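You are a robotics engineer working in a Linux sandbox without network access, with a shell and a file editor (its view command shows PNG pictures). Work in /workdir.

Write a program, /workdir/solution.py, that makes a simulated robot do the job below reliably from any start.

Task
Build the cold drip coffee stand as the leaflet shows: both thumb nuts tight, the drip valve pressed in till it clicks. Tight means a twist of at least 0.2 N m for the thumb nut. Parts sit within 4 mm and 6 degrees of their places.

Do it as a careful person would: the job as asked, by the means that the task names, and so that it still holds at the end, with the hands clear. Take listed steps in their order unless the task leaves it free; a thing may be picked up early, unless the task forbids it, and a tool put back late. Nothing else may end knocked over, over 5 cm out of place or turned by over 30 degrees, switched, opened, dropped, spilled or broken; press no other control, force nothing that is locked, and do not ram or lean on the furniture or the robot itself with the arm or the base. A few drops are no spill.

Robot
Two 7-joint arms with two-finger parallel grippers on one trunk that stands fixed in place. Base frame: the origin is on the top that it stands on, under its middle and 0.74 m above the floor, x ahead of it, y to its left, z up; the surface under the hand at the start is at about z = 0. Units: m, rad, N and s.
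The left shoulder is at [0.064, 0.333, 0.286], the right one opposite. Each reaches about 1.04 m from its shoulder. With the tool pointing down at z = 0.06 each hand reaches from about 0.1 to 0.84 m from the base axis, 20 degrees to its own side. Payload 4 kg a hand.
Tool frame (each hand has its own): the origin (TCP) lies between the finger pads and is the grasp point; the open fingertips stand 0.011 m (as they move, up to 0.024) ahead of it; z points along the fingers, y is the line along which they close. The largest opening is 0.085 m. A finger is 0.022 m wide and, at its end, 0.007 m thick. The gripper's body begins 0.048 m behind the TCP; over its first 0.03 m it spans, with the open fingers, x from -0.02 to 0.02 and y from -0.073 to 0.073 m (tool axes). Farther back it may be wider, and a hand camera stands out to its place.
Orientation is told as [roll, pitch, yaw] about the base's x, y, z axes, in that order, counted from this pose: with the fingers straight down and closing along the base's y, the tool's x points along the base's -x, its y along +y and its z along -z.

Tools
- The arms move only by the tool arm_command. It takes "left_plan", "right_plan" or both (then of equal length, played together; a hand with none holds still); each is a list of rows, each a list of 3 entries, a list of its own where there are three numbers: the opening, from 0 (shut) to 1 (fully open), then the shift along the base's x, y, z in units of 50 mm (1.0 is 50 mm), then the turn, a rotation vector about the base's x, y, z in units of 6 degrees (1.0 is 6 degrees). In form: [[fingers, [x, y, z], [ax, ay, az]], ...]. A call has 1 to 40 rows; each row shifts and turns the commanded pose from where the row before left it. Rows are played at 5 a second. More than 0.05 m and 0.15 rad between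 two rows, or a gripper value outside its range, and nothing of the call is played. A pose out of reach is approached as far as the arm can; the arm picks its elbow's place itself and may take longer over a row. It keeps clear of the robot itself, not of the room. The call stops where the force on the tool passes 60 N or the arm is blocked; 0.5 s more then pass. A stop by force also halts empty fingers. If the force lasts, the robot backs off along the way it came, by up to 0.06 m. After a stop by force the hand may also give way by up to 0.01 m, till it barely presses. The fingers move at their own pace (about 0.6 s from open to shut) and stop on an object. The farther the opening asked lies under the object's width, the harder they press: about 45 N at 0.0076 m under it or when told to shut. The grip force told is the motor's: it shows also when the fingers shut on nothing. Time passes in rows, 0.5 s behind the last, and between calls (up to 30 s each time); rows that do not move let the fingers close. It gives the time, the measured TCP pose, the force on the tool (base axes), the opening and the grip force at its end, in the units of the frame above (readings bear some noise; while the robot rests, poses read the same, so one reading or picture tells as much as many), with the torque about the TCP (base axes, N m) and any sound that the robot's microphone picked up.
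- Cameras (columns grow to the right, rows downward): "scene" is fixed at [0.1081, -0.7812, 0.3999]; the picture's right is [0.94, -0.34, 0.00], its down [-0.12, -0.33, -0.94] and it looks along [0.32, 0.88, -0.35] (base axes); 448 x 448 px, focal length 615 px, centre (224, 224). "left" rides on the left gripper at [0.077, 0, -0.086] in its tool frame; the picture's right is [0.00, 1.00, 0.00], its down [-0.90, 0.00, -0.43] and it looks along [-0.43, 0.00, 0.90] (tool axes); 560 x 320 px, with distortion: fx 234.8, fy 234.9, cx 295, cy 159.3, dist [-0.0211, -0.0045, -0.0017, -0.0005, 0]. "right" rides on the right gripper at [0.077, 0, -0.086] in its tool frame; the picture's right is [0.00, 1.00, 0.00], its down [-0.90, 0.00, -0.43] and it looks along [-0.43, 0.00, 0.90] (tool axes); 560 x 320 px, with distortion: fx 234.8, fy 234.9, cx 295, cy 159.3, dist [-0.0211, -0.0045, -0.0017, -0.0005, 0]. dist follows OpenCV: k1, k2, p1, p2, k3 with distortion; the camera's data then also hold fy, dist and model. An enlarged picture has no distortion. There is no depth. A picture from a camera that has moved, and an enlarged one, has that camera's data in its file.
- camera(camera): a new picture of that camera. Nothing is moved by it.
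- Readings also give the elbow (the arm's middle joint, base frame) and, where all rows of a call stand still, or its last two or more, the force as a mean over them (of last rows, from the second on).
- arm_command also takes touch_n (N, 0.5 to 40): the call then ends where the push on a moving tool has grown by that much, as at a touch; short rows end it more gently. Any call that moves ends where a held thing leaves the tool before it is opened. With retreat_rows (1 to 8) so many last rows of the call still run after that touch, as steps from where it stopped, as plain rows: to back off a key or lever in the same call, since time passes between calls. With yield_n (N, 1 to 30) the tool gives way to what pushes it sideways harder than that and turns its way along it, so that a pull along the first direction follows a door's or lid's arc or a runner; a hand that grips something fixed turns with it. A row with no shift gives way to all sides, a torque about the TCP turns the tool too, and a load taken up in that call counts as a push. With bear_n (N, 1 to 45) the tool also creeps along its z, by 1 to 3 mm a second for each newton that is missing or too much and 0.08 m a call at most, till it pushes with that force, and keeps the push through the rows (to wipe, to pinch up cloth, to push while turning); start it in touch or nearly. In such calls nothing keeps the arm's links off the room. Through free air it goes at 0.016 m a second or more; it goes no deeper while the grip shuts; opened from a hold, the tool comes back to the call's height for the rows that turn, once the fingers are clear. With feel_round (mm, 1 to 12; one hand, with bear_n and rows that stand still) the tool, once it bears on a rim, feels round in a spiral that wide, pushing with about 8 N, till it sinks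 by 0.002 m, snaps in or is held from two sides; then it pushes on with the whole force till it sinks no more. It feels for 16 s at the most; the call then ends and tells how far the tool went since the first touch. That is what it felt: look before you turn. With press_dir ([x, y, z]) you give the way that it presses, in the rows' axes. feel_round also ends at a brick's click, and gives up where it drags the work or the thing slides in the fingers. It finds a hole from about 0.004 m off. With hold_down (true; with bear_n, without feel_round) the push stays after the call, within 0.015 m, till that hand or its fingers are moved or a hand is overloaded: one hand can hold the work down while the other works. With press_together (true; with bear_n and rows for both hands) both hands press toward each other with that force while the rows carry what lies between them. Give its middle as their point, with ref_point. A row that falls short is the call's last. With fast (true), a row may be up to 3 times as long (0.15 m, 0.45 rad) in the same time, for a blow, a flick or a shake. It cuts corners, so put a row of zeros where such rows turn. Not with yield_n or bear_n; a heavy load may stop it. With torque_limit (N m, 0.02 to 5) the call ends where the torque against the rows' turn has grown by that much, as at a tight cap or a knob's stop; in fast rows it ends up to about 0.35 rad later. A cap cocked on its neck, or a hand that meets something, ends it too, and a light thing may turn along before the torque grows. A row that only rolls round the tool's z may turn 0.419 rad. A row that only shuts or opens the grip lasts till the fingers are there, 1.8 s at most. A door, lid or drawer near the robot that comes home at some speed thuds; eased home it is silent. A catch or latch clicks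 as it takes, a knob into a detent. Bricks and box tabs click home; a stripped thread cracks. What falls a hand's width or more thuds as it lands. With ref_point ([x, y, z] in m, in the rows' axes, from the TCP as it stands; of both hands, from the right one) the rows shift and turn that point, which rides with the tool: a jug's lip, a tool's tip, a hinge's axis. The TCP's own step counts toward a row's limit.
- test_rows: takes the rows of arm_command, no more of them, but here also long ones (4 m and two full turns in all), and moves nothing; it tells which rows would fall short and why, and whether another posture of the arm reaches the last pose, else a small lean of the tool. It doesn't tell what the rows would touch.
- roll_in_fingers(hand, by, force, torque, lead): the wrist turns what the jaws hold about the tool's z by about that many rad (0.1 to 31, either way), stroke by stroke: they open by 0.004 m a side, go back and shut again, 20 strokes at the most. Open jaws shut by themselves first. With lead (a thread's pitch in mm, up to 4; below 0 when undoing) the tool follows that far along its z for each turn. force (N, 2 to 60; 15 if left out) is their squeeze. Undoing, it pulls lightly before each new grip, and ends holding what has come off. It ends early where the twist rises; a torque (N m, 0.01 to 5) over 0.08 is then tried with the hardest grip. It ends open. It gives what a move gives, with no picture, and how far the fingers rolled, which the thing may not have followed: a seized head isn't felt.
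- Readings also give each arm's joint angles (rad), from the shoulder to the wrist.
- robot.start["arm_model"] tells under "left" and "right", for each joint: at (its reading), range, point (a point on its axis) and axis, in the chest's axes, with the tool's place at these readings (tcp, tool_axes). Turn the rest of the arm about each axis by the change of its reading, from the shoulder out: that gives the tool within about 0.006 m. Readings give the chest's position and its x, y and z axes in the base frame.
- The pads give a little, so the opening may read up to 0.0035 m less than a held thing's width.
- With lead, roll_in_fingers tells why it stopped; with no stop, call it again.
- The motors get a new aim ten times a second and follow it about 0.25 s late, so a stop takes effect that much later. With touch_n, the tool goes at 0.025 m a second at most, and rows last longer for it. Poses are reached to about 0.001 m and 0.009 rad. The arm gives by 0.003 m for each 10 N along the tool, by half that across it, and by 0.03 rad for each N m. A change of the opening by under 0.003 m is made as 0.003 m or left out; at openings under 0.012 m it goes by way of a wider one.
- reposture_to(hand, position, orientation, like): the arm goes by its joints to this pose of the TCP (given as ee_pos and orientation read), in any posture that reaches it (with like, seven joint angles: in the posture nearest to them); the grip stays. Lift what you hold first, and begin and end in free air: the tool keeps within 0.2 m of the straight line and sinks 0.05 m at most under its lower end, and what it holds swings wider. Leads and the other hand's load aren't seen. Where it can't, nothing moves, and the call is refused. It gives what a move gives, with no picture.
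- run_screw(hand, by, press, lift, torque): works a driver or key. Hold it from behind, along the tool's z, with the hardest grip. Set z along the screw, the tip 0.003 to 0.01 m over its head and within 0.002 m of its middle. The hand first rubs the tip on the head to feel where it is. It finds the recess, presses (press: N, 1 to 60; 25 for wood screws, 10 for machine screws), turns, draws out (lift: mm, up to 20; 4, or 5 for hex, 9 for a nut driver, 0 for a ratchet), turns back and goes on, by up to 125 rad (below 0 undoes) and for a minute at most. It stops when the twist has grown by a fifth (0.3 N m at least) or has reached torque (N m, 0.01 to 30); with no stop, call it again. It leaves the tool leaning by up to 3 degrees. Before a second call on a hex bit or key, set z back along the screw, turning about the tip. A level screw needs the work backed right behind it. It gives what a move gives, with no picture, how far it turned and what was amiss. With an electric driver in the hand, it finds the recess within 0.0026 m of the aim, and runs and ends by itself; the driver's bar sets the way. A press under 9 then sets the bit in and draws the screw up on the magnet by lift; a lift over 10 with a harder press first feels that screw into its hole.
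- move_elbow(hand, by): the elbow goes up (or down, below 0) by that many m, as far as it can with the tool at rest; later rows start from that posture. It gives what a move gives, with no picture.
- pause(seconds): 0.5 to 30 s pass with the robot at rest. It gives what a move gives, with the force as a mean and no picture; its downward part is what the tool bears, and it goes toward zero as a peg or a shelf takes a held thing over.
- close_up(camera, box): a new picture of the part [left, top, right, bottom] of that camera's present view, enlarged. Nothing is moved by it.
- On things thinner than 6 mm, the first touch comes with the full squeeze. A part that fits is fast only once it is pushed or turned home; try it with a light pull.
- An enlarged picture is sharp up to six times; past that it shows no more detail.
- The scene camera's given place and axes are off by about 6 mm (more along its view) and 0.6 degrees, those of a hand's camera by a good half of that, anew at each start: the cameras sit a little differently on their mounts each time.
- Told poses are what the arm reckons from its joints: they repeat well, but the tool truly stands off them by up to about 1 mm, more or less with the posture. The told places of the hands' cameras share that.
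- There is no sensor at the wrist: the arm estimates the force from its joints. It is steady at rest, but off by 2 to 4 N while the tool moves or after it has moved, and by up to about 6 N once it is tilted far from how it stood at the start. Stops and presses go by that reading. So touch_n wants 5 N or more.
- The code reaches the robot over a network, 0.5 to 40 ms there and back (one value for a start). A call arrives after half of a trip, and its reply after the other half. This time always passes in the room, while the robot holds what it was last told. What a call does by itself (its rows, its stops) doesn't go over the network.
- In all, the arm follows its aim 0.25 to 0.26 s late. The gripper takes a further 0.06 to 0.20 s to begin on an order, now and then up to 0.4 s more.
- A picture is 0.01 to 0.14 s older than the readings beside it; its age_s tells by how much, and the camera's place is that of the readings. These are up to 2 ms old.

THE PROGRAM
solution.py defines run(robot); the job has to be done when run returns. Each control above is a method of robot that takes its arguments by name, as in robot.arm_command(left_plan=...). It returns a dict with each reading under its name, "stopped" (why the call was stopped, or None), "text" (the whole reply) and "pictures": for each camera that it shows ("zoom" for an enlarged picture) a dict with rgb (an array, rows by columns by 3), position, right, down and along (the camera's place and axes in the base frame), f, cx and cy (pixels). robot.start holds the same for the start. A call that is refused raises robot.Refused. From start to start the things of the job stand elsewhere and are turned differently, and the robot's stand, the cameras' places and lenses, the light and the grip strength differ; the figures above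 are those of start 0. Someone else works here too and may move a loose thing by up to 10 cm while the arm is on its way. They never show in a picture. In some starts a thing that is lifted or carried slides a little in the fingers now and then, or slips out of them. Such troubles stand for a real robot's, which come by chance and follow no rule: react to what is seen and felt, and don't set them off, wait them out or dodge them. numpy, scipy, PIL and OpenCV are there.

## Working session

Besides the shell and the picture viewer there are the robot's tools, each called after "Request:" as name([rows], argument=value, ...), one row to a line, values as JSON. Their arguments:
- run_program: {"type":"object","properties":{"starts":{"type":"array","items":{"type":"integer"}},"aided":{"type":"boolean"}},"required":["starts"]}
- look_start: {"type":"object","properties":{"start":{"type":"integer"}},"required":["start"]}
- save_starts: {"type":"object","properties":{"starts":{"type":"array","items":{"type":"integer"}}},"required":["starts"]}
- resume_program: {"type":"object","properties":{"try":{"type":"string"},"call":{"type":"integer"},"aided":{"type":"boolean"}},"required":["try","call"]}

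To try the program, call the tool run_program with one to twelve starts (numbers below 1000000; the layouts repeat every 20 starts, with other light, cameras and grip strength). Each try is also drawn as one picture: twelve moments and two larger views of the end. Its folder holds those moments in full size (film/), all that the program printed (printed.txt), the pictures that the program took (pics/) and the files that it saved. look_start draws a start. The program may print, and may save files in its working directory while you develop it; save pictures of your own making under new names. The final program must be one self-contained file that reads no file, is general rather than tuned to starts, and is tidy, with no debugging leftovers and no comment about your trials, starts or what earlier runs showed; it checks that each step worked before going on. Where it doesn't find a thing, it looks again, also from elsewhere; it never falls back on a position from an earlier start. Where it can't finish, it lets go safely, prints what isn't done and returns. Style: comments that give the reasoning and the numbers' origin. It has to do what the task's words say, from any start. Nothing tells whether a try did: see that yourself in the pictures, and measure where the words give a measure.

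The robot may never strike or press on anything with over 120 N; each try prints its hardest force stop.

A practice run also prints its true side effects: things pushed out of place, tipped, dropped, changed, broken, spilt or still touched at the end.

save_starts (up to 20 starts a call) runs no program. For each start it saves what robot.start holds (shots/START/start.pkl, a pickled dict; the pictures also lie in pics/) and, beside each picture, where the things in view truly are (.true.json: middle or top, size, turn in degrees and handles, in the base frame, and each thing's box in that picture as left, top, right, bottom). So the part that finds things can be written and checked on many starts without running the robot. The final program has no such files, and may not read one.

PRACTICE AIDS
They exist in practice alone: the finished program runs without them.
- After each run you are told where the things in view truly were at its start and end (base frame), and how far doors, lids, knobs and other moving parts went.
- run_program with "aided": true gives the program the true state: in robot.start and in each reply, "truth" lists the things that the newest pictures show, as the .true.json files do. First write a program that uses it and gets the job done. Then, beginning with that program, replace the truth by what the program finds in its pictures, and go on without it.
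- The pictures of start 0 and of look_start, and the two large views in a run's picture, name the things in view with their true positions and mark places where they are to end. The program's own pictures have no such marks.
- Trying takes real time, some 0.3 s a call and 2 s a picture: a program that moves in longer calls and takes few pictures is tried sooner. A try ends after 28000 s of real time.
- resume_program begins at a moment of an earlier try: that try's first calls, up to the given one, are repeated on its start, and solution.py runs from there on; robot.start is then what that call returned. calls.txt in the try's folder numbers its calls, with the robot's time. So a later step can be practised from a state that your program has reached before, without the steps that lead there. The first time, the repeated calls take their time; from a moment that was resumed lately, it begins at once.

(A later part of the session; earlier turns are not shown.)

```bash
cd /workdir && wc -l src/*.py && cat src/a_geometry.py src/b_parts.py
```

```text
   288 src/a_geometry.py
   166 src/b_parts.py
   418 src/c_vision.py
   234 src/d_motion.py
    83 src/dev.py
    34 src/dev_collect.py
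    37 src/dev_drop.py
   130 src/e_plan.py
   254 src/f_task.py
   178 src/g_steps.py
   434 src/h_job.py
  2256 total
import contextlib
import dataclasses
import functools
import itertools

import cv2
import numpy as np
from scipy import ndimage
from scipy.spatial.transform import Rotation

MM = 1e-3
DEG = np.pi / 180
UP = np.array([0.0, 0.0, 1.0])
HANDS = ("left", "right")


class Trouble(Exception):
    """A step did not work; the text says what was seen or felt."""


class Slip(Trouble):
    """The fingers have lost their hold on a part."""


# ----------------------------------------------------------------------------
# Frames (4 x 4 matrices) and solids
# ----------------------------------------------------------------------------

def frame(pos=(0, 0, 0), rot=np.eye(3)):
    T = np.eye(4)
    T[:3, :3], T[:3, 3] = rot, pos
    return T


def rot_y(a):
    c, s = np.cos(a), np.sin(a)
    return np.array([[c, 0, s], [0, 1, 0], [-s, 0, c]])


def rot_z(a):
    c, s = np.cos(a), np.sin(a)
    return np.array([[c, -s, 0], [s, c, 0], [0, 0, 1]])


def rot_of(vector):
    return Rotation.from_rotvec(vector).as_matrix()


def turn_between(A, B):
    """Rotation vector, in base axes, that takes the axes of A to those of B."""
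    return Rotation.from_matrix(B[:3, :3] @ A[:3, :3].T).as_rotvec()


def inverse(T):
    return frame(-T[:3, :3].T @ T[:3, 3], T[:3, :3].T)


def apply(T, points):
    return np.asarray(points) @ T[:3, :3].T + T[:3, 3]


def shifted(T, by):
    return frame(T[:3, 3] + by, T[:3, :3])


def standing(x, y, z=0.0, yaw=0.0):
    return frame((x, y, z), rot_z(yaw))


def yaw_of(T):
    return np.arctan2(T[1, 0], T[0, 0])


def lean_of(T):
    return np.arccos(np.clip(T[2, 2], -1, 1))


def is_upright(T):
    return lean_of(T) < 4 * DEG


def with_height(xy, z):
    return np.concatenate([xy, np.full((*xy.shape[:-1], 1), z)], axis=-1)


def unit(v):
    return v / np.maximum(np.linalg.norm(v, axis=-1, keepdims=True), 1e-12)


class Solid:
    """A box, or with a radius a cylinder, round the z axis; it may be bored along that axis."""

    def __init__(self, pose, half, radius=0.0, bore=0.0):
        self.pose, self.half, self.radius, self.bore = pose, np.array(half, float), radius, bore
        reach = np.abs(pose[:3, :3]) @ (self.half + [radius, radius, 0])
        self.low, self.high = pose[:3, 3] - reach, pose[:3, 3] + reach
        self.size = np.sqrt(self.half @ self.half + radius ** 2)

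    def moved(self, T):
        return Solid(T @ self.pose, self.half, self.radius, self.bore)

    def filled(self):
        return Solid(self.pose, self.half, self.radius)

    def distance(self, points):
        p = (points - self.pose[:3, 3]) @ self.pose[:3, :3]
        d = np.abs(p) - self.half
        side = (np.hypot(np.maximum(d[..., 0], 0), np.maximum(d[..., 1], 0))
                + np.minimum(np.maximum(d[..., 0], d[..., 1]), 0) - self.radius)
        if self.bore:
            side = np.maximum(side, self.bore - np.hypot(p[..., 0], p[..., 1]))
        return (np.hypot(np.maximum(side, 0), np.maximum(d[..., 2], 0))
                + np.minimum(np.maximum(side, d[..., 2]), 0))

    def hides(self, eye, points, grow=0.0):
        """Which of the points lie behind this solid, made larger by `grow`, as seen from the eye."""
        o = (eye - self.pose[:3, 3]) @ self.pose[:3, :3]
        d = (points - eye) @ self.pose[:3, :3] + 1e-12

        def within(r):
            a, b = (d[:, :2] ** 2).sum(1), d[:, :2] @ o[:2]
            root = np.sqrt(np.maximum(b * b - a * (o[:2] @ o[:2] - r * r), 0))
            return (-b - root) / a, (-b + root) / a

        half = self.half + self.radius * np.array([1, 1, 0]) + grow
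        ends = np.sort([(-half - o) / d, (half - o) / d], axis=0)
        enters, leaves = np.maximum(ends[0].max(1), 0), np.minimum(ends[1].min(1), 1)
        if self.radius:
            first, last = within(self.radius + grow)
            enters, leaves = np.maximum(enters, first), np.minimum(leaves, last)
        hidden = leaves > enters
        if self.bore > max(grow, 0):
            first, last = within(self.bore - grow)
            hidden &= (first > enters) | (last < leaves)
        return hidden

    def skin(self, step=7 * MM):
        """Points on the surface, closer together than a rod is thick."""
        def span(h):
            return np.linspace(-h, h, int(2 * h / step) + 2)

        hx, hy, hz = self.half
        if self.radius:
            a = np.linspace(0, 2 * np.pi, int(2 * np.pi * self.radius / step) + 5)
            ring = self.radius * np.c_[np.cos(a), np.sin(a)]
            points = [(*p, z) for p in ring for z in span(hz)]
            points += [(*(k * p), z) for p in ring[::2] for k in (0.3, 0.65) for z in (-hz, hz)]
        else:
            grid = np.array(list(itertools.product(span(hx), span(hy), span(hz))))
            points = grid[np.isclose(np.abs(grid), self.half).any(1)]
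        return apply(self.pose, points)


def box(x0, x1, y0, y1, z0, z1, bore=0):
    """Box between these bounds, in mm."""
    low, high = np.array([x0, y0, z0]) * MM, np.array([x1, y1, z1]) * MM
    return Solid(frame((low + high) / 2), np.abs(high - low) / 2, bore=bore * MM)


def cylinder(r, z0, z1, x=0, y=0, bore=0):
    """Cylinder along z, in mm."""
    middle = np.array([x, y, (z0 + z1) / 2]) * MM
    return Solid(frame(middle), (0, 0, abs(z1 - z0) / 2 * MM), r * MM, bore * MM)


def bar(a, b, half_x=0, half_y=0, radius=0):
    """Bar from a to b, in mm; half_x lies as near the x axis as it can."""
    a, b = np.array(a) * MM, np.array(b) * MM
    z = unit(b - a)
    y = unit(np.cross(z, [1, 1e-6, 0]))
    pose = frame((a + b) / 2, np.c_[np.cross(y, z), y, z])
    return Solid(pose, (half_x * MM, half_y * MM, np.linalg.norm(b - a) / 2), radius * MM)


TABLE = box(20, 740, -720, 760, -30, 0)      # as far as things may stand on it
NOWHERE = frame(-UP)                        # the pose of a thing that has fallen, until it is found


def gap_between(points, solids, most=0.03):
    """Least distance from the points to the solids; more than `most` is of no interest."""
    low, high = points.min(0) - most, points.max(0) + most
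    for solid in solids:
        if (solid.low < high).all() and (solid.high > low).all():
            near = points[((points > solid.low - most) & (points < solid.high + most)).all(1)]
            if len(near):
                most = min(most, solid.distance(near).min())
            if most <= 0:
                break
    return most


# ----------------------------------------------------------------------------
# The hand and the arm
# ----------------------------------------------------------------------------

FULL_OPEN = 0.085
FINGERS_DOWN = np.diag([-1.0, 1.0, -1.0])       # tool axes at orientation 0, 0, 0


def tool_pose(pos, heading, tilt=0.0):
    """The camera looks toward `heading`; a tilt swings the fingers that way too."""
    return frame(pos, rot_z(heading) @ rot_y(-tilt) @ FINGERS_DOWN)


def fingertip(width):
    """How far the tips stand ahead of the TCP. They swing on links of 57 mm."""
    return min(0.024, np.sqrt(0.05715 ** 2 - (width / 2 - 0.0049) ** 2) - 0.032)


def finger_solids(width):
    w, tip = width / 2 / MM, fingertip(width) / MM
    solids = []
    for s in (1, -1):
        solids += [box(-11, 11, s * w, s * (w + 7.5), tip - 38, tip),
                   box(-9, 9, s * (w + 7), s * (w + 13), tip - 42, tip - 7)]
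    return solids


def hand_solids(width):
    """The hand behind its fingers, in the tool frame, as measured in side views of it."""
    w, tip = width / 2 / MM, fingertip(width) / MM
    solids = [box(-20, 20, -22, 22, -62, -48), box(-20, 20, -42, 42, -98, -62),
              cylinder(38, -215, -98),
              bar((76, 0, -89), (87, 0, -113), 13, 13),        # camera
              bar((38, 0, -122), (73, 0, -108), 5, 6),         # its stalk
              box(37, 77, -46, 46, -168, -135),                # sensor head on the wrist
              box(-53, -30, -15, 15, -124, -83)]               # plug housing
    for s in (1, -1):
        knuckle, heel = (0, s * (w + 8), tip - 43), (0, s * (w + 25), tip - 48)
        top = (0, s * (56 + 0.2 * w), -66 - 0.55 * w)
        solids += [bar((0, s * 13, -68), knuckle, 19, 6), bar(knuckle, heel, 14, 7),
                   bar(heel, top, 14, 8), bar(top, (0, s * 30, -80), 14, 8)]
    return solids


class Chain:
    """An arm as a ball shoulder, an elbow and a ball wrist (true to about 1 cm).

    Angles are counted about +z, +y, +z, +y, +z, +y, +z of the arm stretched upward.
    """

    def __init__(self, start, hand):
        model = start["arm_model"][hand]
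        T, points, signs = np.eye(4), [], []
        for i, (point, axis, at) in enumerate(zip(model["point"], model["axis"], model["at"])):
            point, axis = apply(T, point), T[:3, :3] @ axis
            points.append(point)
            signs.append(np.sign(axis[1 if i % 2 else 2]))
            back = rot_of(-at * unit(axis))
            T = frame(point - back @ point, back) @ T
        heights = [points[1][2], points[3][2], points[5][2], apply(T, model["tcp"])[2]]
        self.upper, self.fore, self.hand = np.diff(heights)
        self.shoulder = np.array([*points[0][:2], heights[0]]) + start["chest position"]
        self.signs = np.array(signs)
        self.low, self.high = np.array(model["range"]).T

    def forward(self, a):
        """Tool pose and elbow for these angles."""
        R = rot_z(a[0]) @ rot_y(a[1]) @ rot_z(a[2])
        elbow = self.shoulder + self.upper * R[:, 2]
        R = R @ rot_y(a[3])
        wrist = elbow + self.fore * R[:, 2]
        R = R @ rot_z(a[4]) @ rot_y(a[5]) @ rot_z(a[6] + np.pi)
        return frame(wrist + self.hand * R[:, 2], R), elbow

    def angles(self, T):
        """Angles with the elbow up; a wrist out of reach is drawn in or pushed out level."""
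        d = T[:3, 3] - self.hand * T[:3, 2] - self.shoulder
        span = np.clip(np.linalg.norm(d), 0.2, 0.73)
        out = np.sqrt(max(span ** 2 - d[2] ** 2, 1e-4))
        u, f = self.upper, self.fore
        bend = np.arccos((span ** 2 - u * u - f * f) / (2 * u * f))
        lean = np.arctan2(out, d[2]) - np.arctan2(f * np.sin(bend), u + f * np.cos(bend))
        swing = np.arctan2(d[1], d[0])
        M = (rot_z(swing) @ rot_y(lean + bend)).T @ T[:3, :3] @ rot_z(np.pi)
        return np.array([swing, lean, 0, bend, np.arctan2(M[1, 2], M[0, 2]),
                         np.arccos(np.clip(M[2, 2], -1, 1)), np.arctan2(M[2, 1], -M[2, 0])])

    def limits(self):
        """The joints' ranges, kept off the stretched elbow and the flipped wrist."""
        low, high = self.low.copy(), self.high.copy()
        low[[0, 3, 4, 5]] = -2.5, 0.35, -2.2, 0.15
        high[[0, 4]] = 2.5, 2.2
        return low, high

    def slack(self, a):
        low, high = self.limits()
        return min((a - low).min(), (high - a).min())


# ----------------------------------------------------------------------------
# The kit. Sizes are in mm, measured in enlarged pictures; z = 0 is a part's underside.
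# ----------------------------------------------------------------------------

def ring(r, z, x=0):
    """An edge: rows of point and direction."""
    a = np.linspace(0, 2 * np.pi, int(np.clip(3 * r, 16, 64)), endpoint=False)
    c, s, o = np.cos(a), np.sin(a), np.zeros_like(a)
    return np.c_[(x + r * c) * MM, r * s * MM, o + z * MM, -s, c, o]


def line(a, b, step=3.0):
    a, b = np.array(a, float), np.array(b, float)
    count = int(np.clip(np.linalg.norm(b - a) / step, 3, 40))
    points = np.linspace(a, b, 2 * count + 1)[1::2] * MM
    return np.c_[points, np.tile(unit(b - a), (count, 1))]


def rectangle(x, y, z, corner=3):
    """Four edges, without the rounded corners."""
    return ([line((corner - x, s * y, z), (x - corner, s * y, z)) for s in (1, -1)]
            + [line((s * x, corner - y, z), (s * x, y - corner, z)) for s in (1, -1)])


def outline(*profile):
    """The walls through these pairs of radius and height."""
    return [(*a, *b, 0) for a, b in zip(profile, profile[1:])]


# Colours against the table's, as ranges of log ratios: lightness, redness, yellowness.
BEIGE = (-0.6, 0.4), (-0.04, 0.04), (-0.05, 0.08)
WOOD = (-1.4, 0.0), (0.12, 0.32), (-0.14, 0.17)
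BRASS = (-1.0, 0.5), (-0.22, -0.02), (0.22, 0.8)
ORANGE = (-1.2, -0.3), (-0.03, 0.28), (0.26, 0.75)
BLUE = (-1.0, 0.0), (-0.28, -0.06), (-0.5, -0.16)
BLACK = (-3.0, -0.6), (-0.05, 0.09), (-0.28, 0.06)
WHITE = (-0.15, 0.7), (-0.01, 0.06), (-0.2, -0.09)
STEEL = (-0.5, 0.6), (-0.01, 0.07), (-0.25, -0.1)
GLASS = (-0.45, -0.08), (-0.09, -0.035), (-0.08, 0.02)


class Kind:
    """A shape: solids to keep clear of, and sharp edges and round walls to find in pictures.

    A wall is (radius, z, radius, z, x of its axis); what shows of it is its outline.
    `slices` are the heights at which its cross-section is sought by its colour, `rest` is how
    high it stands over the table as the kit is laid out, and `pitches` are the angles at which
    it can come to rest by itself: 0 is upright, 90 on its side and 180 upside down.
    """

    def __init__(self, name, solids, edges, walls, colour, slices, rest=0, pitches=(0,), is_round=True, clear=False):
        self.name, self.solids, self.edges, self.walls = name, solids, edges, walls
        self.colour, self.slices, self.rest = colour, np.array(slices) * MM, rest * MM
        self.round, self.clear = is_round, clear
        self.height = max(s.high[2] for s in solids)
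        self.skin = np.vstack([s.skin() for s in solids])
        self.reach = np.linalg.norm(self.skin - UP * self.height / 2, axis=1).max()
        self.postures = [self.posture(rot_y(pitch * DEG)) for pitch in pitches]

    def posture(self, R):
        """The pose in which it rests on z = 0 when so turned, with its middle over the origin."""
        return frame(-R[:, 2] * [1, 1, 0] * self.height / 2 - UP * (self.skin @ R[2]).min(), R)

    def contour(self, eye):
        """All edges as they would show from this eye (in the shape's own frame)."""
        edges = list(self.edges)
        for r0, z0, r1, z1, x in self.walls:
            east, north, height = eye / MM - [x, 0, 0]
            r = r0 + (r1 - r0) * (height - z0) / (z1 - z0)
            if abs(r) < 0.8 * np.hypot(east, north):
                for side in (1, -1):
                    a = np.arctan2(north, east) + side * np.arccos(r / np.hypot(east, north))
                    c, s = np.cos(a), np.sin(a)
                    edges.append(line((x + r0 * c, r0 * s, z0), (x + r1 * c, r1 * s, z1)))
        return edges


RODS, ROD_TOP = (70, -70), 264
PLATE_TOP, RECESS_FLOOR = 22, 16
FOOT, FLOOR = 16, 20        # cup and tank: the foot that hangs in a shelf's hole, and the floor inside

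BASE = Kind("base",
            [box(-95, 95, -55, 55, 0, PLATE_TOP - 0.6)]
            + [cylinder(3.9, PLATE_TOP, ROD_TOP - 1.5, x) for x in RODS]
            + [cylinder(2.9, ROD_TOP - 1.5, ROD_TOP, x) for x in RODS],
            [*rectangle(94.8, 55, PLATE_TOP - 0.6), ring(31.05, PLATE_TOP)]
            + [ring(r, ROD_TOP - z, x) for x in RODS for r, z in ((2.9, 0), (4, 1.5), (3.9, 17))],
            [(r, z0, r, z1, x) for x in RODS for r, z0, z1 in ((3.85, PLATE_TOP, 246), (4, 247, 262))],
            WOOD, [17], is_round=False)


def sleeve(name, length):
    return Kind(name, [cylinder(9.5, 0, length)], [ring(9.5, 0), ring(9.5, length)],
                [(9.5, 0, 9.5, length, 0)], BLACK, [10, length / 2, length - 3], rest=10, pitches=(0, 90))


def beaker(name, height, colour):
    return Kind(name,
                [cylinder(19.5, 0, FOOT), cylinder(27.4, FOOT, FLOOR), cylinder(27.4, FLOOR, height, bore=24.4)],
                [ring(19.5, 0), ring(27.4, FOOT), ring(27.4, height), ring(24.4, height)],
                [(19.5, 0, 19.5, FOOT, 0), (27.4, FOOT, 27.4, height, 0)],
                colour, [FLOOR + 2, height - 5], pitches=(0, 90, 180))


def lid(name, hole, colour):
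    return Kind(name, [cylinder(21, 0, 7), cylinder(27.5, 7, 15, bore=hole)],
                [ring(21, 0), ring(27.5, 7), ring(27.5, 15), ring(hole + 3, 15)], [(27.5, 7, 27.5, 15, 0)],
                colour, [13], pitches=(0, 90, 180))


LONG, SHORT = sleeve("long sleeve", 120), sleeve("short sleeve", 85)
CUP, TANK = beaker("grounds cup", 68, ORANGE), beaker("water tank", 101, BLUE)
CUP_LID, TANK_LID = lid("cup lid", 8, BLACK), lid("tank lid", 5, WHITE)
SHELF = Kind("shelf", [box(-88, 88, -28, 28, 0, 10, bore=21)],
             [*rectangle(88, 28, 10), *rectangle(88, 28, 0), ring(21.5, 10)]
             + [ring(5.5, 10, x) for x in RODS], [], WOOD, [9], rest=12, is_round=False)
JUG = Kind("jug",
           [cylinder(29, 0, 60), cylinder(25.5, 60, 70), cylinder(22.5, 70, 86), cylinder(24, 86, 92, bore=21)],
           [ring(28, 1.3), ring(25.8, 4.4), ring(24, 92), ring(21.3, 92)],
           outline((28.8, 2), (28.8, 60), (22.1, 77.7), (24, 92))
           + outline((25.9, 5), (25.9, 60), (18.8, 78.2), (21.3, 92)),
           GLASS, [10, 50], pitches=(0, 90), clear=True)
FILTER = Kind("filter", [cylinder(22.7, 0, 2), cylinder(2, 2, 33.5), cylinder(5.9, 33.5, 44), cylinder(5, 44, 45)],
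              [ring(22.6, 1.2), ring(21, 2), ring(5.9, 33.5), ring(5, 45)],
              [(2, 3, 2, 33, 0), (5.9, 33.5, 5.9, 44, 0)], STEEL, [1], pitches=(0, 111.8))
NUT = Kind("thumb nut", [cylinder(9, 0, 5), cylinder(13.5, 5, 14, bore=4)],
           [ring(9, 0), ring(13.45, 5), ring(13.45, 14), ring(4.4, 14)], [(13.45, 5, 13.45, 14, 0)],
           BRASS, [11], pitches=(0, 90, 180))
VALVE = Kind("drip valve", [cylinder(4, 0, 108), cylinder(11, 108, 122)],
             [ring(10.9, 108.2), ring(10.9, 121.6)], [(4, 10, 4, 108, 0), (10.9, 108.2, 10.9, 121.6, 0)],
             BRASS, [45, 80, 115], rest=5, pitches=(86.3,))
# The leaflet is an A3 board that leans back (toward +y) against a stay.
LEAFLET = Kind("leaflet", [bar((0, 3, 0), (0, 143, 262), 210, 3), box(-210, 210, 0, 193, 0, 2)],
               [line((-210, 0, 2), (210, 0, 2))]
               + [line((x, 0, 2), (x, 140, 264)) for x in (210, -210)], [], WHITE, [1], is_round=False)


class Thing:
    def __init__(self, kind, pose):
        self.kind, self.pose = kind, pose

    def solids(self):
        return [s.moved(self.pose) for s in self.kind.solids]

    def skin(self):
        return apply(self.pose, self.kind.skin)

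    def middle(self):
        return apply(self.pose, UP * self.kind.height / 2)

    def ways(self, shift, rise=0.0):
        """Twists about its middle that move it by `shift` over the table, and by `rise` off it."""
        none, (x, y, z) = np.zeros(3), self.pose[:3, :3].T
        lying = abs(z[2]) < 0.7
        twists = [np.r_[shift, 0, 0, none], np.r_[0, shift, 0, none], np.r_[UP * rise, none]]
        if lying or not self.kind.round:
            twists.append(np.r_[none, UP * shift / self.kind.reach])
        for axis in [unit(np.cross(UP, z))] if lying else [x, y]:
            twists.append(np.r_[none, axis * 2 * rise / self.kind.reach])
        return np.array([twist for twist in twists if twist.any()])


def solids_of(things):
    return [s for thing in things for s in thing.solids()]
```

```bash
cd /workdir && cat src/c_vision.py
```

```text
# ----------------------------------------------------------------------------
# Pictures, and fitting known shapes to their edges
# ----------------------------------------------------------------------------

def motion(twist, pivot):
    """The motion that turns by twist[3:] about the pivot and shifts by twist[:3]."""
    R = rot_of(twist[3:])
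    return frame(pivot - R @ pivot + twist[:3], R)


def solve(residuals, share, spread, rounds=4, start=None):
    """Least squares that gives outliers little say, for unknowns expected within `spread` of 0.

    `share` tells how much each residual counts.
    """
    p, unit_steps = np.zeros(len(spread)) if start is None else start / spread, np.eye(len(spread))
    for _ in range(rounds):
        r = residuals(p * spread)
        J = np.column_stack([(residuals((p + 1e-3 * e) * spread) - r) / 1e-3 for e in unit_steps])
        weight = share / (1 + (r / max(1.0, 1.5 * np.median(np.abs(r)))) ** 2)
        p = p - np.linalg.solve(J.T @ (J * weight[:, None]) + unit_steps, J.T @ (weight * r) + p)
    return p * spread


def sample(image, uv):
    """The image's values between its pixels."""
    flat = uv.reshape(-1, 2).astype(np.float32)
    rows = np.resize(flat, (-(-len(flat) // 1024), 1024, 2))
    out = cv2.remap(image, rows, None, cv2.INTER_LINEAR, borderMode=cv2.BORDER_REPLICATE)
    return out.reshape(-1, *image.shape[2:])[:len(flat)].reshape(*uv.shape[:-1], *image.shape[2:])


class View:
    """One undistorted picture, with the camera's pose and what of the robot stands in its way."""

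    DIRECTIONS = 12

    def __init__(self, picture, pose, robot_solids):
        self.rgb = picture["rgb"].astype(np.float32)
        self.f, self.centre = picture["f"], np.array([picture["cx"], picture["cy"]])
        self.size = np.array(self.rgb.shape[1::-1])
        self.pose, self.robot = pose, robot_solids
        self.smooth = cv2.GaussianBlur(self.rgb, (0, 0), 1.0)
        self.slopes = [cv2.Sobel(self.smooth, -1, *axis, scale=1 / 8) for axis in ((1, 0), (0, 1))]
        # Contrast counts against the brightness around, but not against black, which is all grain.
        self.light = cv2.GaussianBlur(self.rgb.mean(2), (0, 0), 3.0) + 30

    def project(self, points, pose=None):
        pose = self.pose if pose is None else pose
        p = (points - pose[:3, 3]) @ pose[:3, :3]
        return p[..., :2] / np.maximum(p[..., 2:], 1e-3) * self.f + self.centre

    def scale(self, points):
        """Pixels per metre at these points."""
        return self.f / np.maximum((points - self.pose[:3, 3]) @ self.pose[:3, 2], 0.02)

    def shows(self, points, screens=(), own=()):
        """Which points are in the picture, and not behind the hand, other things or their own."""
        uv = self.project(points)
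        seen = ((uv > 4) & (uv < self.size - 5)).all(1)
        eye, middle = self.pose[:3, 3], points.mean(0)
        ray, spread = middle - eye, np.linalg.norm(points - middle, axis=1).max() + 5 * MM
        for solids, grow in ((own, -0.3 * MM), (self.robot, 3 * MM), (screens, 1 * MM)):
            for solid in solids:
                part = np.clip((solid.pose[:3, 3] - eye) @ ray / (ray @ ray), 0, 1)
                aside = np.linalg.norm(eye + part * ray - solid.pose[:3, 3])
                if aside < spread + solid.size and seen.any():
                    seen[seen] = ~solid.hides(eye, points[seen], grow)
        return seen

    def floor(self):
        """Where the rays of every fourth pixel meet the table's plane."""
        uv = np.mgrid[2:self.size[1]:4, 2:self.size[0]:4][::-1].transpose(1, 2, 0)
        rays = with_height((uv - self.centre) / self.f, 1.0) @ self.pose[:3, :3].T
        return self.pose[:3, 3] + rays * (self.pose[2, 3] / np.maximum(-rays[..., 2:], 0.1))

    def free_of(self, solids, grow):
        """1 for the pixels that show none of these solids, else 0."""
        free = np.ones(self.floor.shape[:2], np.float32)
        for solid in solids:
            free.flat[solid.hides(self.pose[:3, 3], self.floor.reshape(-1, 3), grow)] = 0
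        return (cv2.resize(free, tuple(self.size)) > 0.7).astype(np.float32)

    def colours(self):
        """Per pixel: lightness, redness and yellowness against the table's, and 1 if not the robot."""
        free = self.free_of(self.robot, 5 * MM)
        logs = np.log(self.smooth + 8)
        table = (free[2::4, 2::4] > 0) & (TABLE.distance(self.floor) < 1 * MM)
        logs -= np.median(logs[2::4, 2::4][table] if table.sum() > 50 else logs[free > 0], axis=0)
        r, g, b = logs.transpose(2, 0, 1)
        return [(r + g + b) / 3, r - 1.5 * g + 0.5 * b, g - b], free

    def likeness(self, colour):
        """Per pixel, how well (0 to 1) it has this colour."""
        off = [np.maximum(np.maximum(low - value, value - high), 0) / soft
               for value, (low, high), soft in zip(self.colours[0], colour, (0.15, 0.02, 0.03))]
        return np.exp(-sum(o * o for o in off))

    def contour(self, things, screens=()):
        """Points on the things' visible edges, the edges' normals in the picture, and their numbers."""
        edges = []
        for thing in things:
            for rows in thing.kind.contour(apply(inverse(thing.pose), self.pose[:3, 3])):
                edges.append(np.c_[apply(thing.pose, rows[:, :3]), rows[:, 3:] @ thing.pose[:3, :3].T,
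                                   np.full(len(rows), len(edges))])
        edges = np.vstack(edges)
        edges = edges[self.shows(edges[:, :3], screens, solids_of(t for t in things if not t.kind.clear))]
        points = edges[:, :3]
        along = (self.project(points + 1e-4 * edges[:, 3:6]) - self.project(points)) / 1e-4
        # An edge that runs along the line of sight has no direction in the picture.
        good = np.linalg.norm(along, axis=1) > 0.15 * self.scale(points)
        return points[good], unit(along[good])[:, ::-1] * [1, -1], edges[good, 6].astype(int)

    @staticmethod
    def contrast(east, south, normal):
        """Colour slope across an edge, less a part of that along it."""
        c, s = normal[..., :1], normal[..., 1:]
        return (np.linalg.norm(east * c + south * s, axis=-1)
                - 0.6 * np.linalg.norm(south * c - east * s, axis=-1))

    def edge_maps(self):
        """For each direction of the normal, how clear (0 to 255) an edge each pixel is."""
        angles = np.arange(self.DIRECTIONS) * np.pi / self.DIRECTIONS
        xx, yy, xy = ((self.slopes[i] * self.slopes[k]).sum(2) for i, k in ((0, 0), (1, 1), (0, 1)))
        across = [np.sqrt(np.abs(c * c * xx + s * s * yy + 2 * c * s * xy)) / self.light
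                  for c, s in zip(np.cos(angles).tolist(), np.sin(angles).tolist())]
        along = np.roll(across, self.DIRECTIONS // 2, axis=0)
        return (255 * clearness(across - 0.6 * along)).astype(np.uint8)

    def edge_scores(self, points, normals, spread):
        """For rows of points, the summed clearness of the best edges within `spread` pixels."""
        uv = np.clip(np.round(self.project(points)), 0, self.size - 1).astype(int)
        n = int(round(spread))
        low, high = np.maximum(uv.min((0, 1)) - n, 0), uv.max((0, 1)) + n + 1
        disc = cv2.getStructuringElement(cv2.MORPH_ELLIPSE, (2 * n + 1, 2 * n + 1))
        maps = np.array([cv2.dilate(m[low[1]:high[1], low[0]:high[0]], disc) for m in self.edge_maps])
        direction = np.round(np.arctan2(normals[:, 1], normals[:, 0]) * len(maps) / np.pi).astype(int)
        return maps[direction % len(maps), uv[..., 1] - low[1], uv[..., 0] - low[0]].sum(1, dtype=int)

    def edges_near(self, points, normals, within):
        """For each point the best edge along its normal: where it is, and how clear (0 to 1)."""
        uv = self.project(points)
        reach = np.maximum(within * self.scale(points), 1.2)[:, None]
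        steps = np.linspace(-1.6, 1.6, 25)
        at = uv[:, None] + (reach * steps)[..., None] * normals[:, None]
        slope = self.contrast(*(sample(s, at) for s in self.slopes), normals[:, None])
        slope /= sample(self.light, uv)[:, None]
        before, here, after = slope[:, :-2], slope[:, 1:-1], slope[:, 2:]
        worth = np.where((here >= before) & (here > after), here, 0) * np.exp(-0.5 * steps[1:-1] ** 2)
        pick = np.arange(len(uv)), worth.argmax(1)
        bend = np.minimum(before[pick] - 2 * here[pick] + after[pick], -1e-9)
        exact = np.clip((before[pick] - after[pick]) / (2 * bend), -0.5, 0.5)
        offset = (steps[1:-1][pick[1]] + exact * (steps[1] - steps[0]))[:, None] * reach
        return uv + offset * normals, clearness(worth[pick])


def clearness(slope):
    """Grain makes slopes of up to 0.008 a pixel; a tenth of contrast makes 0.04."""
    slope = np.maximum(slope - 0.006, 0)
    return slope / (slope + 0.02)


class Match:
    """Edges of things, paired with the edges that a view shows near them when they are `moved`."""

    def __init__(self, view, things, screens, within, moved=np.eye(4)):
        self.view = view
        points, self.normals, edge = view.contour([Thing(t.kind, moved @ t.pose) for t in things], screens)
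        self.points = apply(inverse(moved), points)
        self.found, self.clear = np.zeros((0, 2)), np.zeros(0)
        if len(points):
            self.found, self.clear = view.edges_near(points, self.normals, within)
        # An edge is good to 0.4 pixel, and a shape to 0.2 mm. Along one edge these errors
        # are much alike, so that it counts as six points at the most.
        self.weight = self.clear / np.hypot(0.4, 0.2 * MM * view.scale(points))
        self.share = np.minimum(1, 6 / np.bincount(edge)[edge])

    def residuals(self, moved, camera=None):
        uv = self.view.project(apply(moved, self.points), camera)
        return ((uv - self.found) * self.normals).sum(1) * self.weight


def search(views, things, screens, twists, pivot, count):
    """The best few points of a grid of -1 to 1 times each twist."""
    contours = [(view, *view.contour(things, screens)) for view in views]
    contours = [(view, points[::len(points) // 150 + 1], normals[::len(points) // 150 + 1])
                for view, points, normals, _ in contours if len(points)]
    if not contours:
        return []
    points = np.vstack([c[1] for c in contours])
    travel = np.array([np.linalg.norm(apply(motion(t, pivot), points) - points, axis=1).mean()
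                       for t in twists])
    step = max(1.0 * MM, (np.prod(2 * travel) / 3000) ** (1 / len(twists)))
    axes = [np.linspace(-1, 1, 2 * n + 1) if n else [0] for n in np.round(travel / step).astype(int)]
    grid = np.array(list(itertools.product(*axes)), float)
    motions = grid @ twists
    turns = Rotation.from_rotvec(motions[:, 3:]).as_matrix()
    score = 0
    for view, points, normals in contours:
        moved = (points - pivot) @ turns.transpose(0, 2, 1) + pivot + motions[:, None, :3]
        score = score + view.edge_scores(moved, normals, 0.5 * step * view.scale(points).mean())
    score = score.reshape([len(a) for a in axes])
    peaks = np.flatnonzero(score == ndimage.maximum_filter(score, 3))
    return grid[peaks[np.argsort(-score.flat[peaks])][:count]]


class Fit:
    """A motion of things, how clearly the pictures bear it out (0 to 1), and on how many points."""

    def __init__(self, moved=np.eye(4), support=0.0, points=0):
        self.moved, self.support, self.points = moved, support, points

    def bears_out(self, thing):
        """The edges of glass are about half as clear as others."""
        return self.support > (0.3 if thing.kind.clear else 0.45)


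def refine(views, things, screens, twists, pivot, p=None):
    """The motion near p times the twists that fits best; the twists are what may be expected."""
    twists = np.array(twists, float)
    p = np.zeros(len(twists)) if p is None else p
    for within in (1.5, 1.0, 0.6, None):
        moved = motion(p @ twists, pivot)
        matches = [Match(view, things, screens, (within or 0.5) * MM, moved) for view in views]
        clear, share = np.concatenate([m.clear for m in matches]), np.concatenate([m.share for m in matches])
        if len(clear) < 10:
            return Fit()
        if within:
            p = solve(lambda q: np.concatenate([m.residuals(motion(q @ twists, pivot)) for m in matches]),
                      share, np.ones(len(twists)), 3, p)
    # A thing that has slid along its length still fits on its long edges, but not on most edges.
    return Fit(moved, min(clear.mean(), np.average(clear, weights=share)), len(clear))


def fit(views, things, screens, twists, pivot, count=4):
    """The motion, within the twists, that lays the things' edges best on those of the pictures."""
    twists = np.array(twists, float)
    fits = [refine(views, things, screens, twists, pivot, p)
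            for p in search(views, things, screens, twists, pivot, count)]
    return max(fits, key=lambda f: f.support * np.sqrt(f.points), default=Fit())


def track(views, things, screens, usual, utmost, pivot):
    """As fit, for things that are off by the usual, unless the pictures speak for more.

    By chance, or on a shadow's edge, a wrong pose may gain up to 0.06 of support.
    """
    near = refine(views, things, screens, usual, pivot)
    far = fit(views, things, screens, utmost, pivot)
    return far if far.support > near.support + 0.08 and far.points > 0.7 * near.points else near


def on_table(shift, turn=0.0):
    """The ways in which a standing thing can be off."""
    twists = np.diag([shift, shift, 0, 0, 0, turn])
    return twists[twists.any(1)]


def camera_frame(picture):
    axes = np.column_stack([picture[key] for key in ("right", "down", "along")])
    return frame(picture["position"], Rotation.from_matrix(axes).as_matrix())


class Camera:
    """A hand's camera, with its mount as told and the error of that as calibrated."""

    WIDE = [95, 0, 495, 226]        # the part of the picture that the open fingers leave free

    def __init__(self, arm, picture):
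        self.arm, self.picture = arm, picture
        self.mount = inverse(arm.pose) @ camera_frame(picture)
        self.error = np.eye(4)

    def foresee(self, T):
        """The view as it would be from this pose of the tool, for telling what would be hidden."""
        return View(self.picture, T @ self.mount @ self.error, self.arm.hand_screens(T))

    def box_round(self, points, margin):
        """The box, in the camera's own pixels, that holds these points with a margin in m."""
        p = apply(inverse(self.arm.pose @ self.mount @ self.error), points)
        depth = np.maximum(p[:, 2:], 0.03)
        f, size = self.picture["f"], np.array(self.picture["rgb"].shape[1::-1])
        uv = p[:, :2] / depth * f + [self.picture["cx"], self.picture["cy"]]
        low = np.clip((uv - margin * f / depth).min(0), 0, size)
        high = np.clip((uv + margin * f / depth).max(0), 0, size)
        span = size * np.clip(((high - low) / size).max(), 1 / 6, 1)    # sharp up to six times
        low = np.clip((low + high - span) / 2, 0, size - span)
        return np.round(np.r_[low, low + span]).astype(int).tolist()

    def look(self, points=None, margin=8 * MM):
        """A new picture, enlarged to these points if there are any."""
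        arm = self.arm
        part = self.WIDE if points is None else self.box_round(points, margin)
        picture = arm.robot.close_up(camera=arm.name, box=part)["pictures"]["zoom"]
        # The camera's axes are told more finely than the tool's orientation.
        tool = frame(arm.pose[:3, 3], camera_frame(picture)[:3, :3] @ self.mount[:3, :3].T)
        return View(picture, tool @ self.mount @ self.error, arm.screens())

    def calibrate(self, views, base, screens):
        """Finds the mount's error from views of the base all round, and the base with it."""
        middle, matches = base.pose[:3, 3], []
        for view in views:
            slack = np.vstack([on_table(12 * MM, 3 * DEG), [0, 0, 8 * MM, 0, 0, 0]])
            found = fit([view], [base], screens, slack, middle)
            if found.support > 0.5:
                matches.append(Match(view, [base], screens, 0.8 * MM, found.moved))
        if len(matches) < 3:
            return False

        def unpack(p):
            return motion(p[:6], np.zeros(3)), motion(np.array([p[6], p[7], 0, 0, 0, p[8]]), middle)

        def residuals(p):
            error, moved = unpack(p)
            return np.concatenate([m.residuals(shifted(moved, own), m.view.pose @ error)
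                                   for m, own in zip(matches, p[9:].reshape(-1, 3))])

        # The mount is off by about 3.5 mm and 0.35 degrees; each pose has a little error of its own.
        spread = np.r_[[3.5 * MM] * 3, [0.35 * DEG] * 3, 10 * MM, 10 * MM, 3 * DEG,
                       [0.15 * MM] * 3 * len(matches)]
        error, moved = unpack(solve(residuals, np.concatenate([m.share for m in matches]), spread, 8))
        self.error, base.pose = self.error @ error, moved @ base.pose
        return True


# ----------------------------------------------------------------------------
# Seeking things all over the table
# ----------------------------------------------------------------------------

CELL = 2.5 * MM
GROUND = np.mgrid[TABLE.low[0]:TABLE.high[0]:CELL, TABLE.low[1]:TABLE.high[1]:CELL].transpose(1, 2, 0)


def colour_maps(views, colour, heights, explained=()):
    """Over the table, at each height: summed likeness to the colour, and the summed weights."""
    maps = np.zeros((len(heights), *GROUND.shape[:2], 2), np.float32)
    for view in views:
        weight = view.colours[1] * view.free_of(explained, 2 * MM)
        layers = np.dstack([view.likeness(colour) * weight, weight])
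        for total, z in zip(maps, heights):
            uv = view.project(with_height(GROUND, z)).astype(np.float32)
            total += cv2.remap(layers, uv, None, cv2.INTER_LINEAR)
    return maps


def table_top(views):
    """The table's extent: as far as rows and columns of cells have its colour."""
    like, weight = colour_maps(views, BEIGE, [0.0])[0].transpose(2, 0, 1)
    rows, columns = (np.flatnonzero(((like > 0.5 * weight) & (weight > 0.5)).mean(axis) > 0.1)
                     for axis in (1, 0))
    (x0, y0), (x1, y1) = GROUND[rows[0], columns[0]] / MM, GROUND[rows[-1], columns[-1]] / MM
    return box(x0, x1, y0, y1, -30, 0)


def far_edge(views):
    """Where the table ends at the wall: straight ahead of the cameras, the steepest fall in brightness."""
    xs, falls = np.arange(0.64, 0.88, CELL), []
    for view in views:
        strip = np.stack(np.meshgrid(xs, view.pose[1, 3] + np.linspace(-0.1, 0.1, 21)), axis=-1)
        bright = np.log(sample(view.smooth, view.project(with_height(strip, 0.0))).mean(2) + 8)
        falls.append(bright[:, :-4] - bright[:, 4:])
    return xs[2 + np.median(np.vstack(falls), axis=0).argmax()]


def spots(views, kind, posture, ground, taken, explained, count):
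    """Poses on the ground at which the colours are most like the kind's cross-sections, and unlike them around."""
    n = int((kind.reach + 0.02) / CELL)
    patch = np.mgrid[-n:n + 1, -n:n + 1].transpose(1, 2, 0) * CELL
    solids = [s.filled().moved(posture) for s in kind.solids]
    heights = np.unique(np.round(apply(posture, np.outer(kind.slices, UP))[:, 2], 4))
    maps = colour_maps(views, kind.colour, heights, explained)
    yaws = (np.arange(-135, -44, 4) if kind is LEAFLET else np.arange(0, 180, 6) if not kind.round
            else np.arange(0, 360, 8) if abs(posture[2, 2]) < 0.7 else np.zeros(1)) * DEG
    scores = []
    for yaw in yaws:
        score = 0
        for z, layers in zip(heights, maps):
            points = with_height(patch, z) @ rot_z(yaw)
            depth = np.min([s.distance(points) for s in solids if s.low[2] < z < s.high[2]], axis=0)
            for mask, sign in ((depth < -0.5 * MM, 1), ((depth > 3 * MM) & (depth < 14 * MM), -1)):
                mean = cv2.filter2D(layers, -1, (mask / max(mask.sum(), 1)).astype(np.float32))
                score = score + sign * mean[..., 0] / (mean[..., 1] + 0.2)
        scores.append(score / len(maps))
    best, score = np.argmax(scores, axis=0), np.max(scores, axis=0)
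    score[ground.filled().distance(with_height(GROUND, ground.high[2])) > 5 * MM] = 0
    for solid in taken:
        score[solid.filled().distance(with_height(GROUND, max(heights[0], ground.high[2] + 5 * MM))) < 3 * MM] = 0
    peaks = np.argwhere((score == ndimage.maximum_filter(score, 9)) & (score > max(0.1, 0.3 * score.max())))
    peaks = sorted(map(tuple, peaks), key=lambda k: -score[k])[:count]
    return [(standing(*GROUND[k], 0, yaws[best[k]]), score[k]) for k in peaks]


def detect(views, kind, posture, ground, known, fixed, rises=(0,), riders=()):
    """The likeliest place of one more thing of this kind on the ground, and how sure that is (0 to 1).

    With `rises` it may lean on something. `riders` are things that it carries, posed in its frame.
    """
    screens, posture = solids_of(known), shifted(posture, UP * ground.high[2])
    alike = (WHITE, STEEL) if kind.colour in (WHITE, STEEL) else (kind.colour,)
    explained = solids_of(t for t in known if t.kind.colour in alike)
    # Colours hardly tell one end of a lying thing, or of the base, from the other.
    ends = (0, np.pi) if riders or abs(posture[2, 2]) < 0.7 else (0,)
    best = None, 0.0
    for (spot, colour), end, rise in itertools.product(
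            spots(views, kind, posture, ground, screens + fixed, explained, 6), ends, rises):
        thing = Thing(kind, spot @ standing(0, 0, rise, end) @ posture)
        things = [thing] + [Thing(t.kind, thing.pose @ t.pose) for t in riders]
        found = fit(views, things, screens, thing.ways(0.03 if kind is LEAFLET else 0.012, rise), thing.middle(), 2)
        # One whole view of a small part has some 80 points on its edges. More freedom always fits a little better.
        sure = (found.support - 0.04 * bool(rise)) * np.sqrt(colour * min(1.0, found.points / 150))
        if sure > best[1]:
            best = Thing(kind, found.moved @ thing.pose), sure
    return best
```

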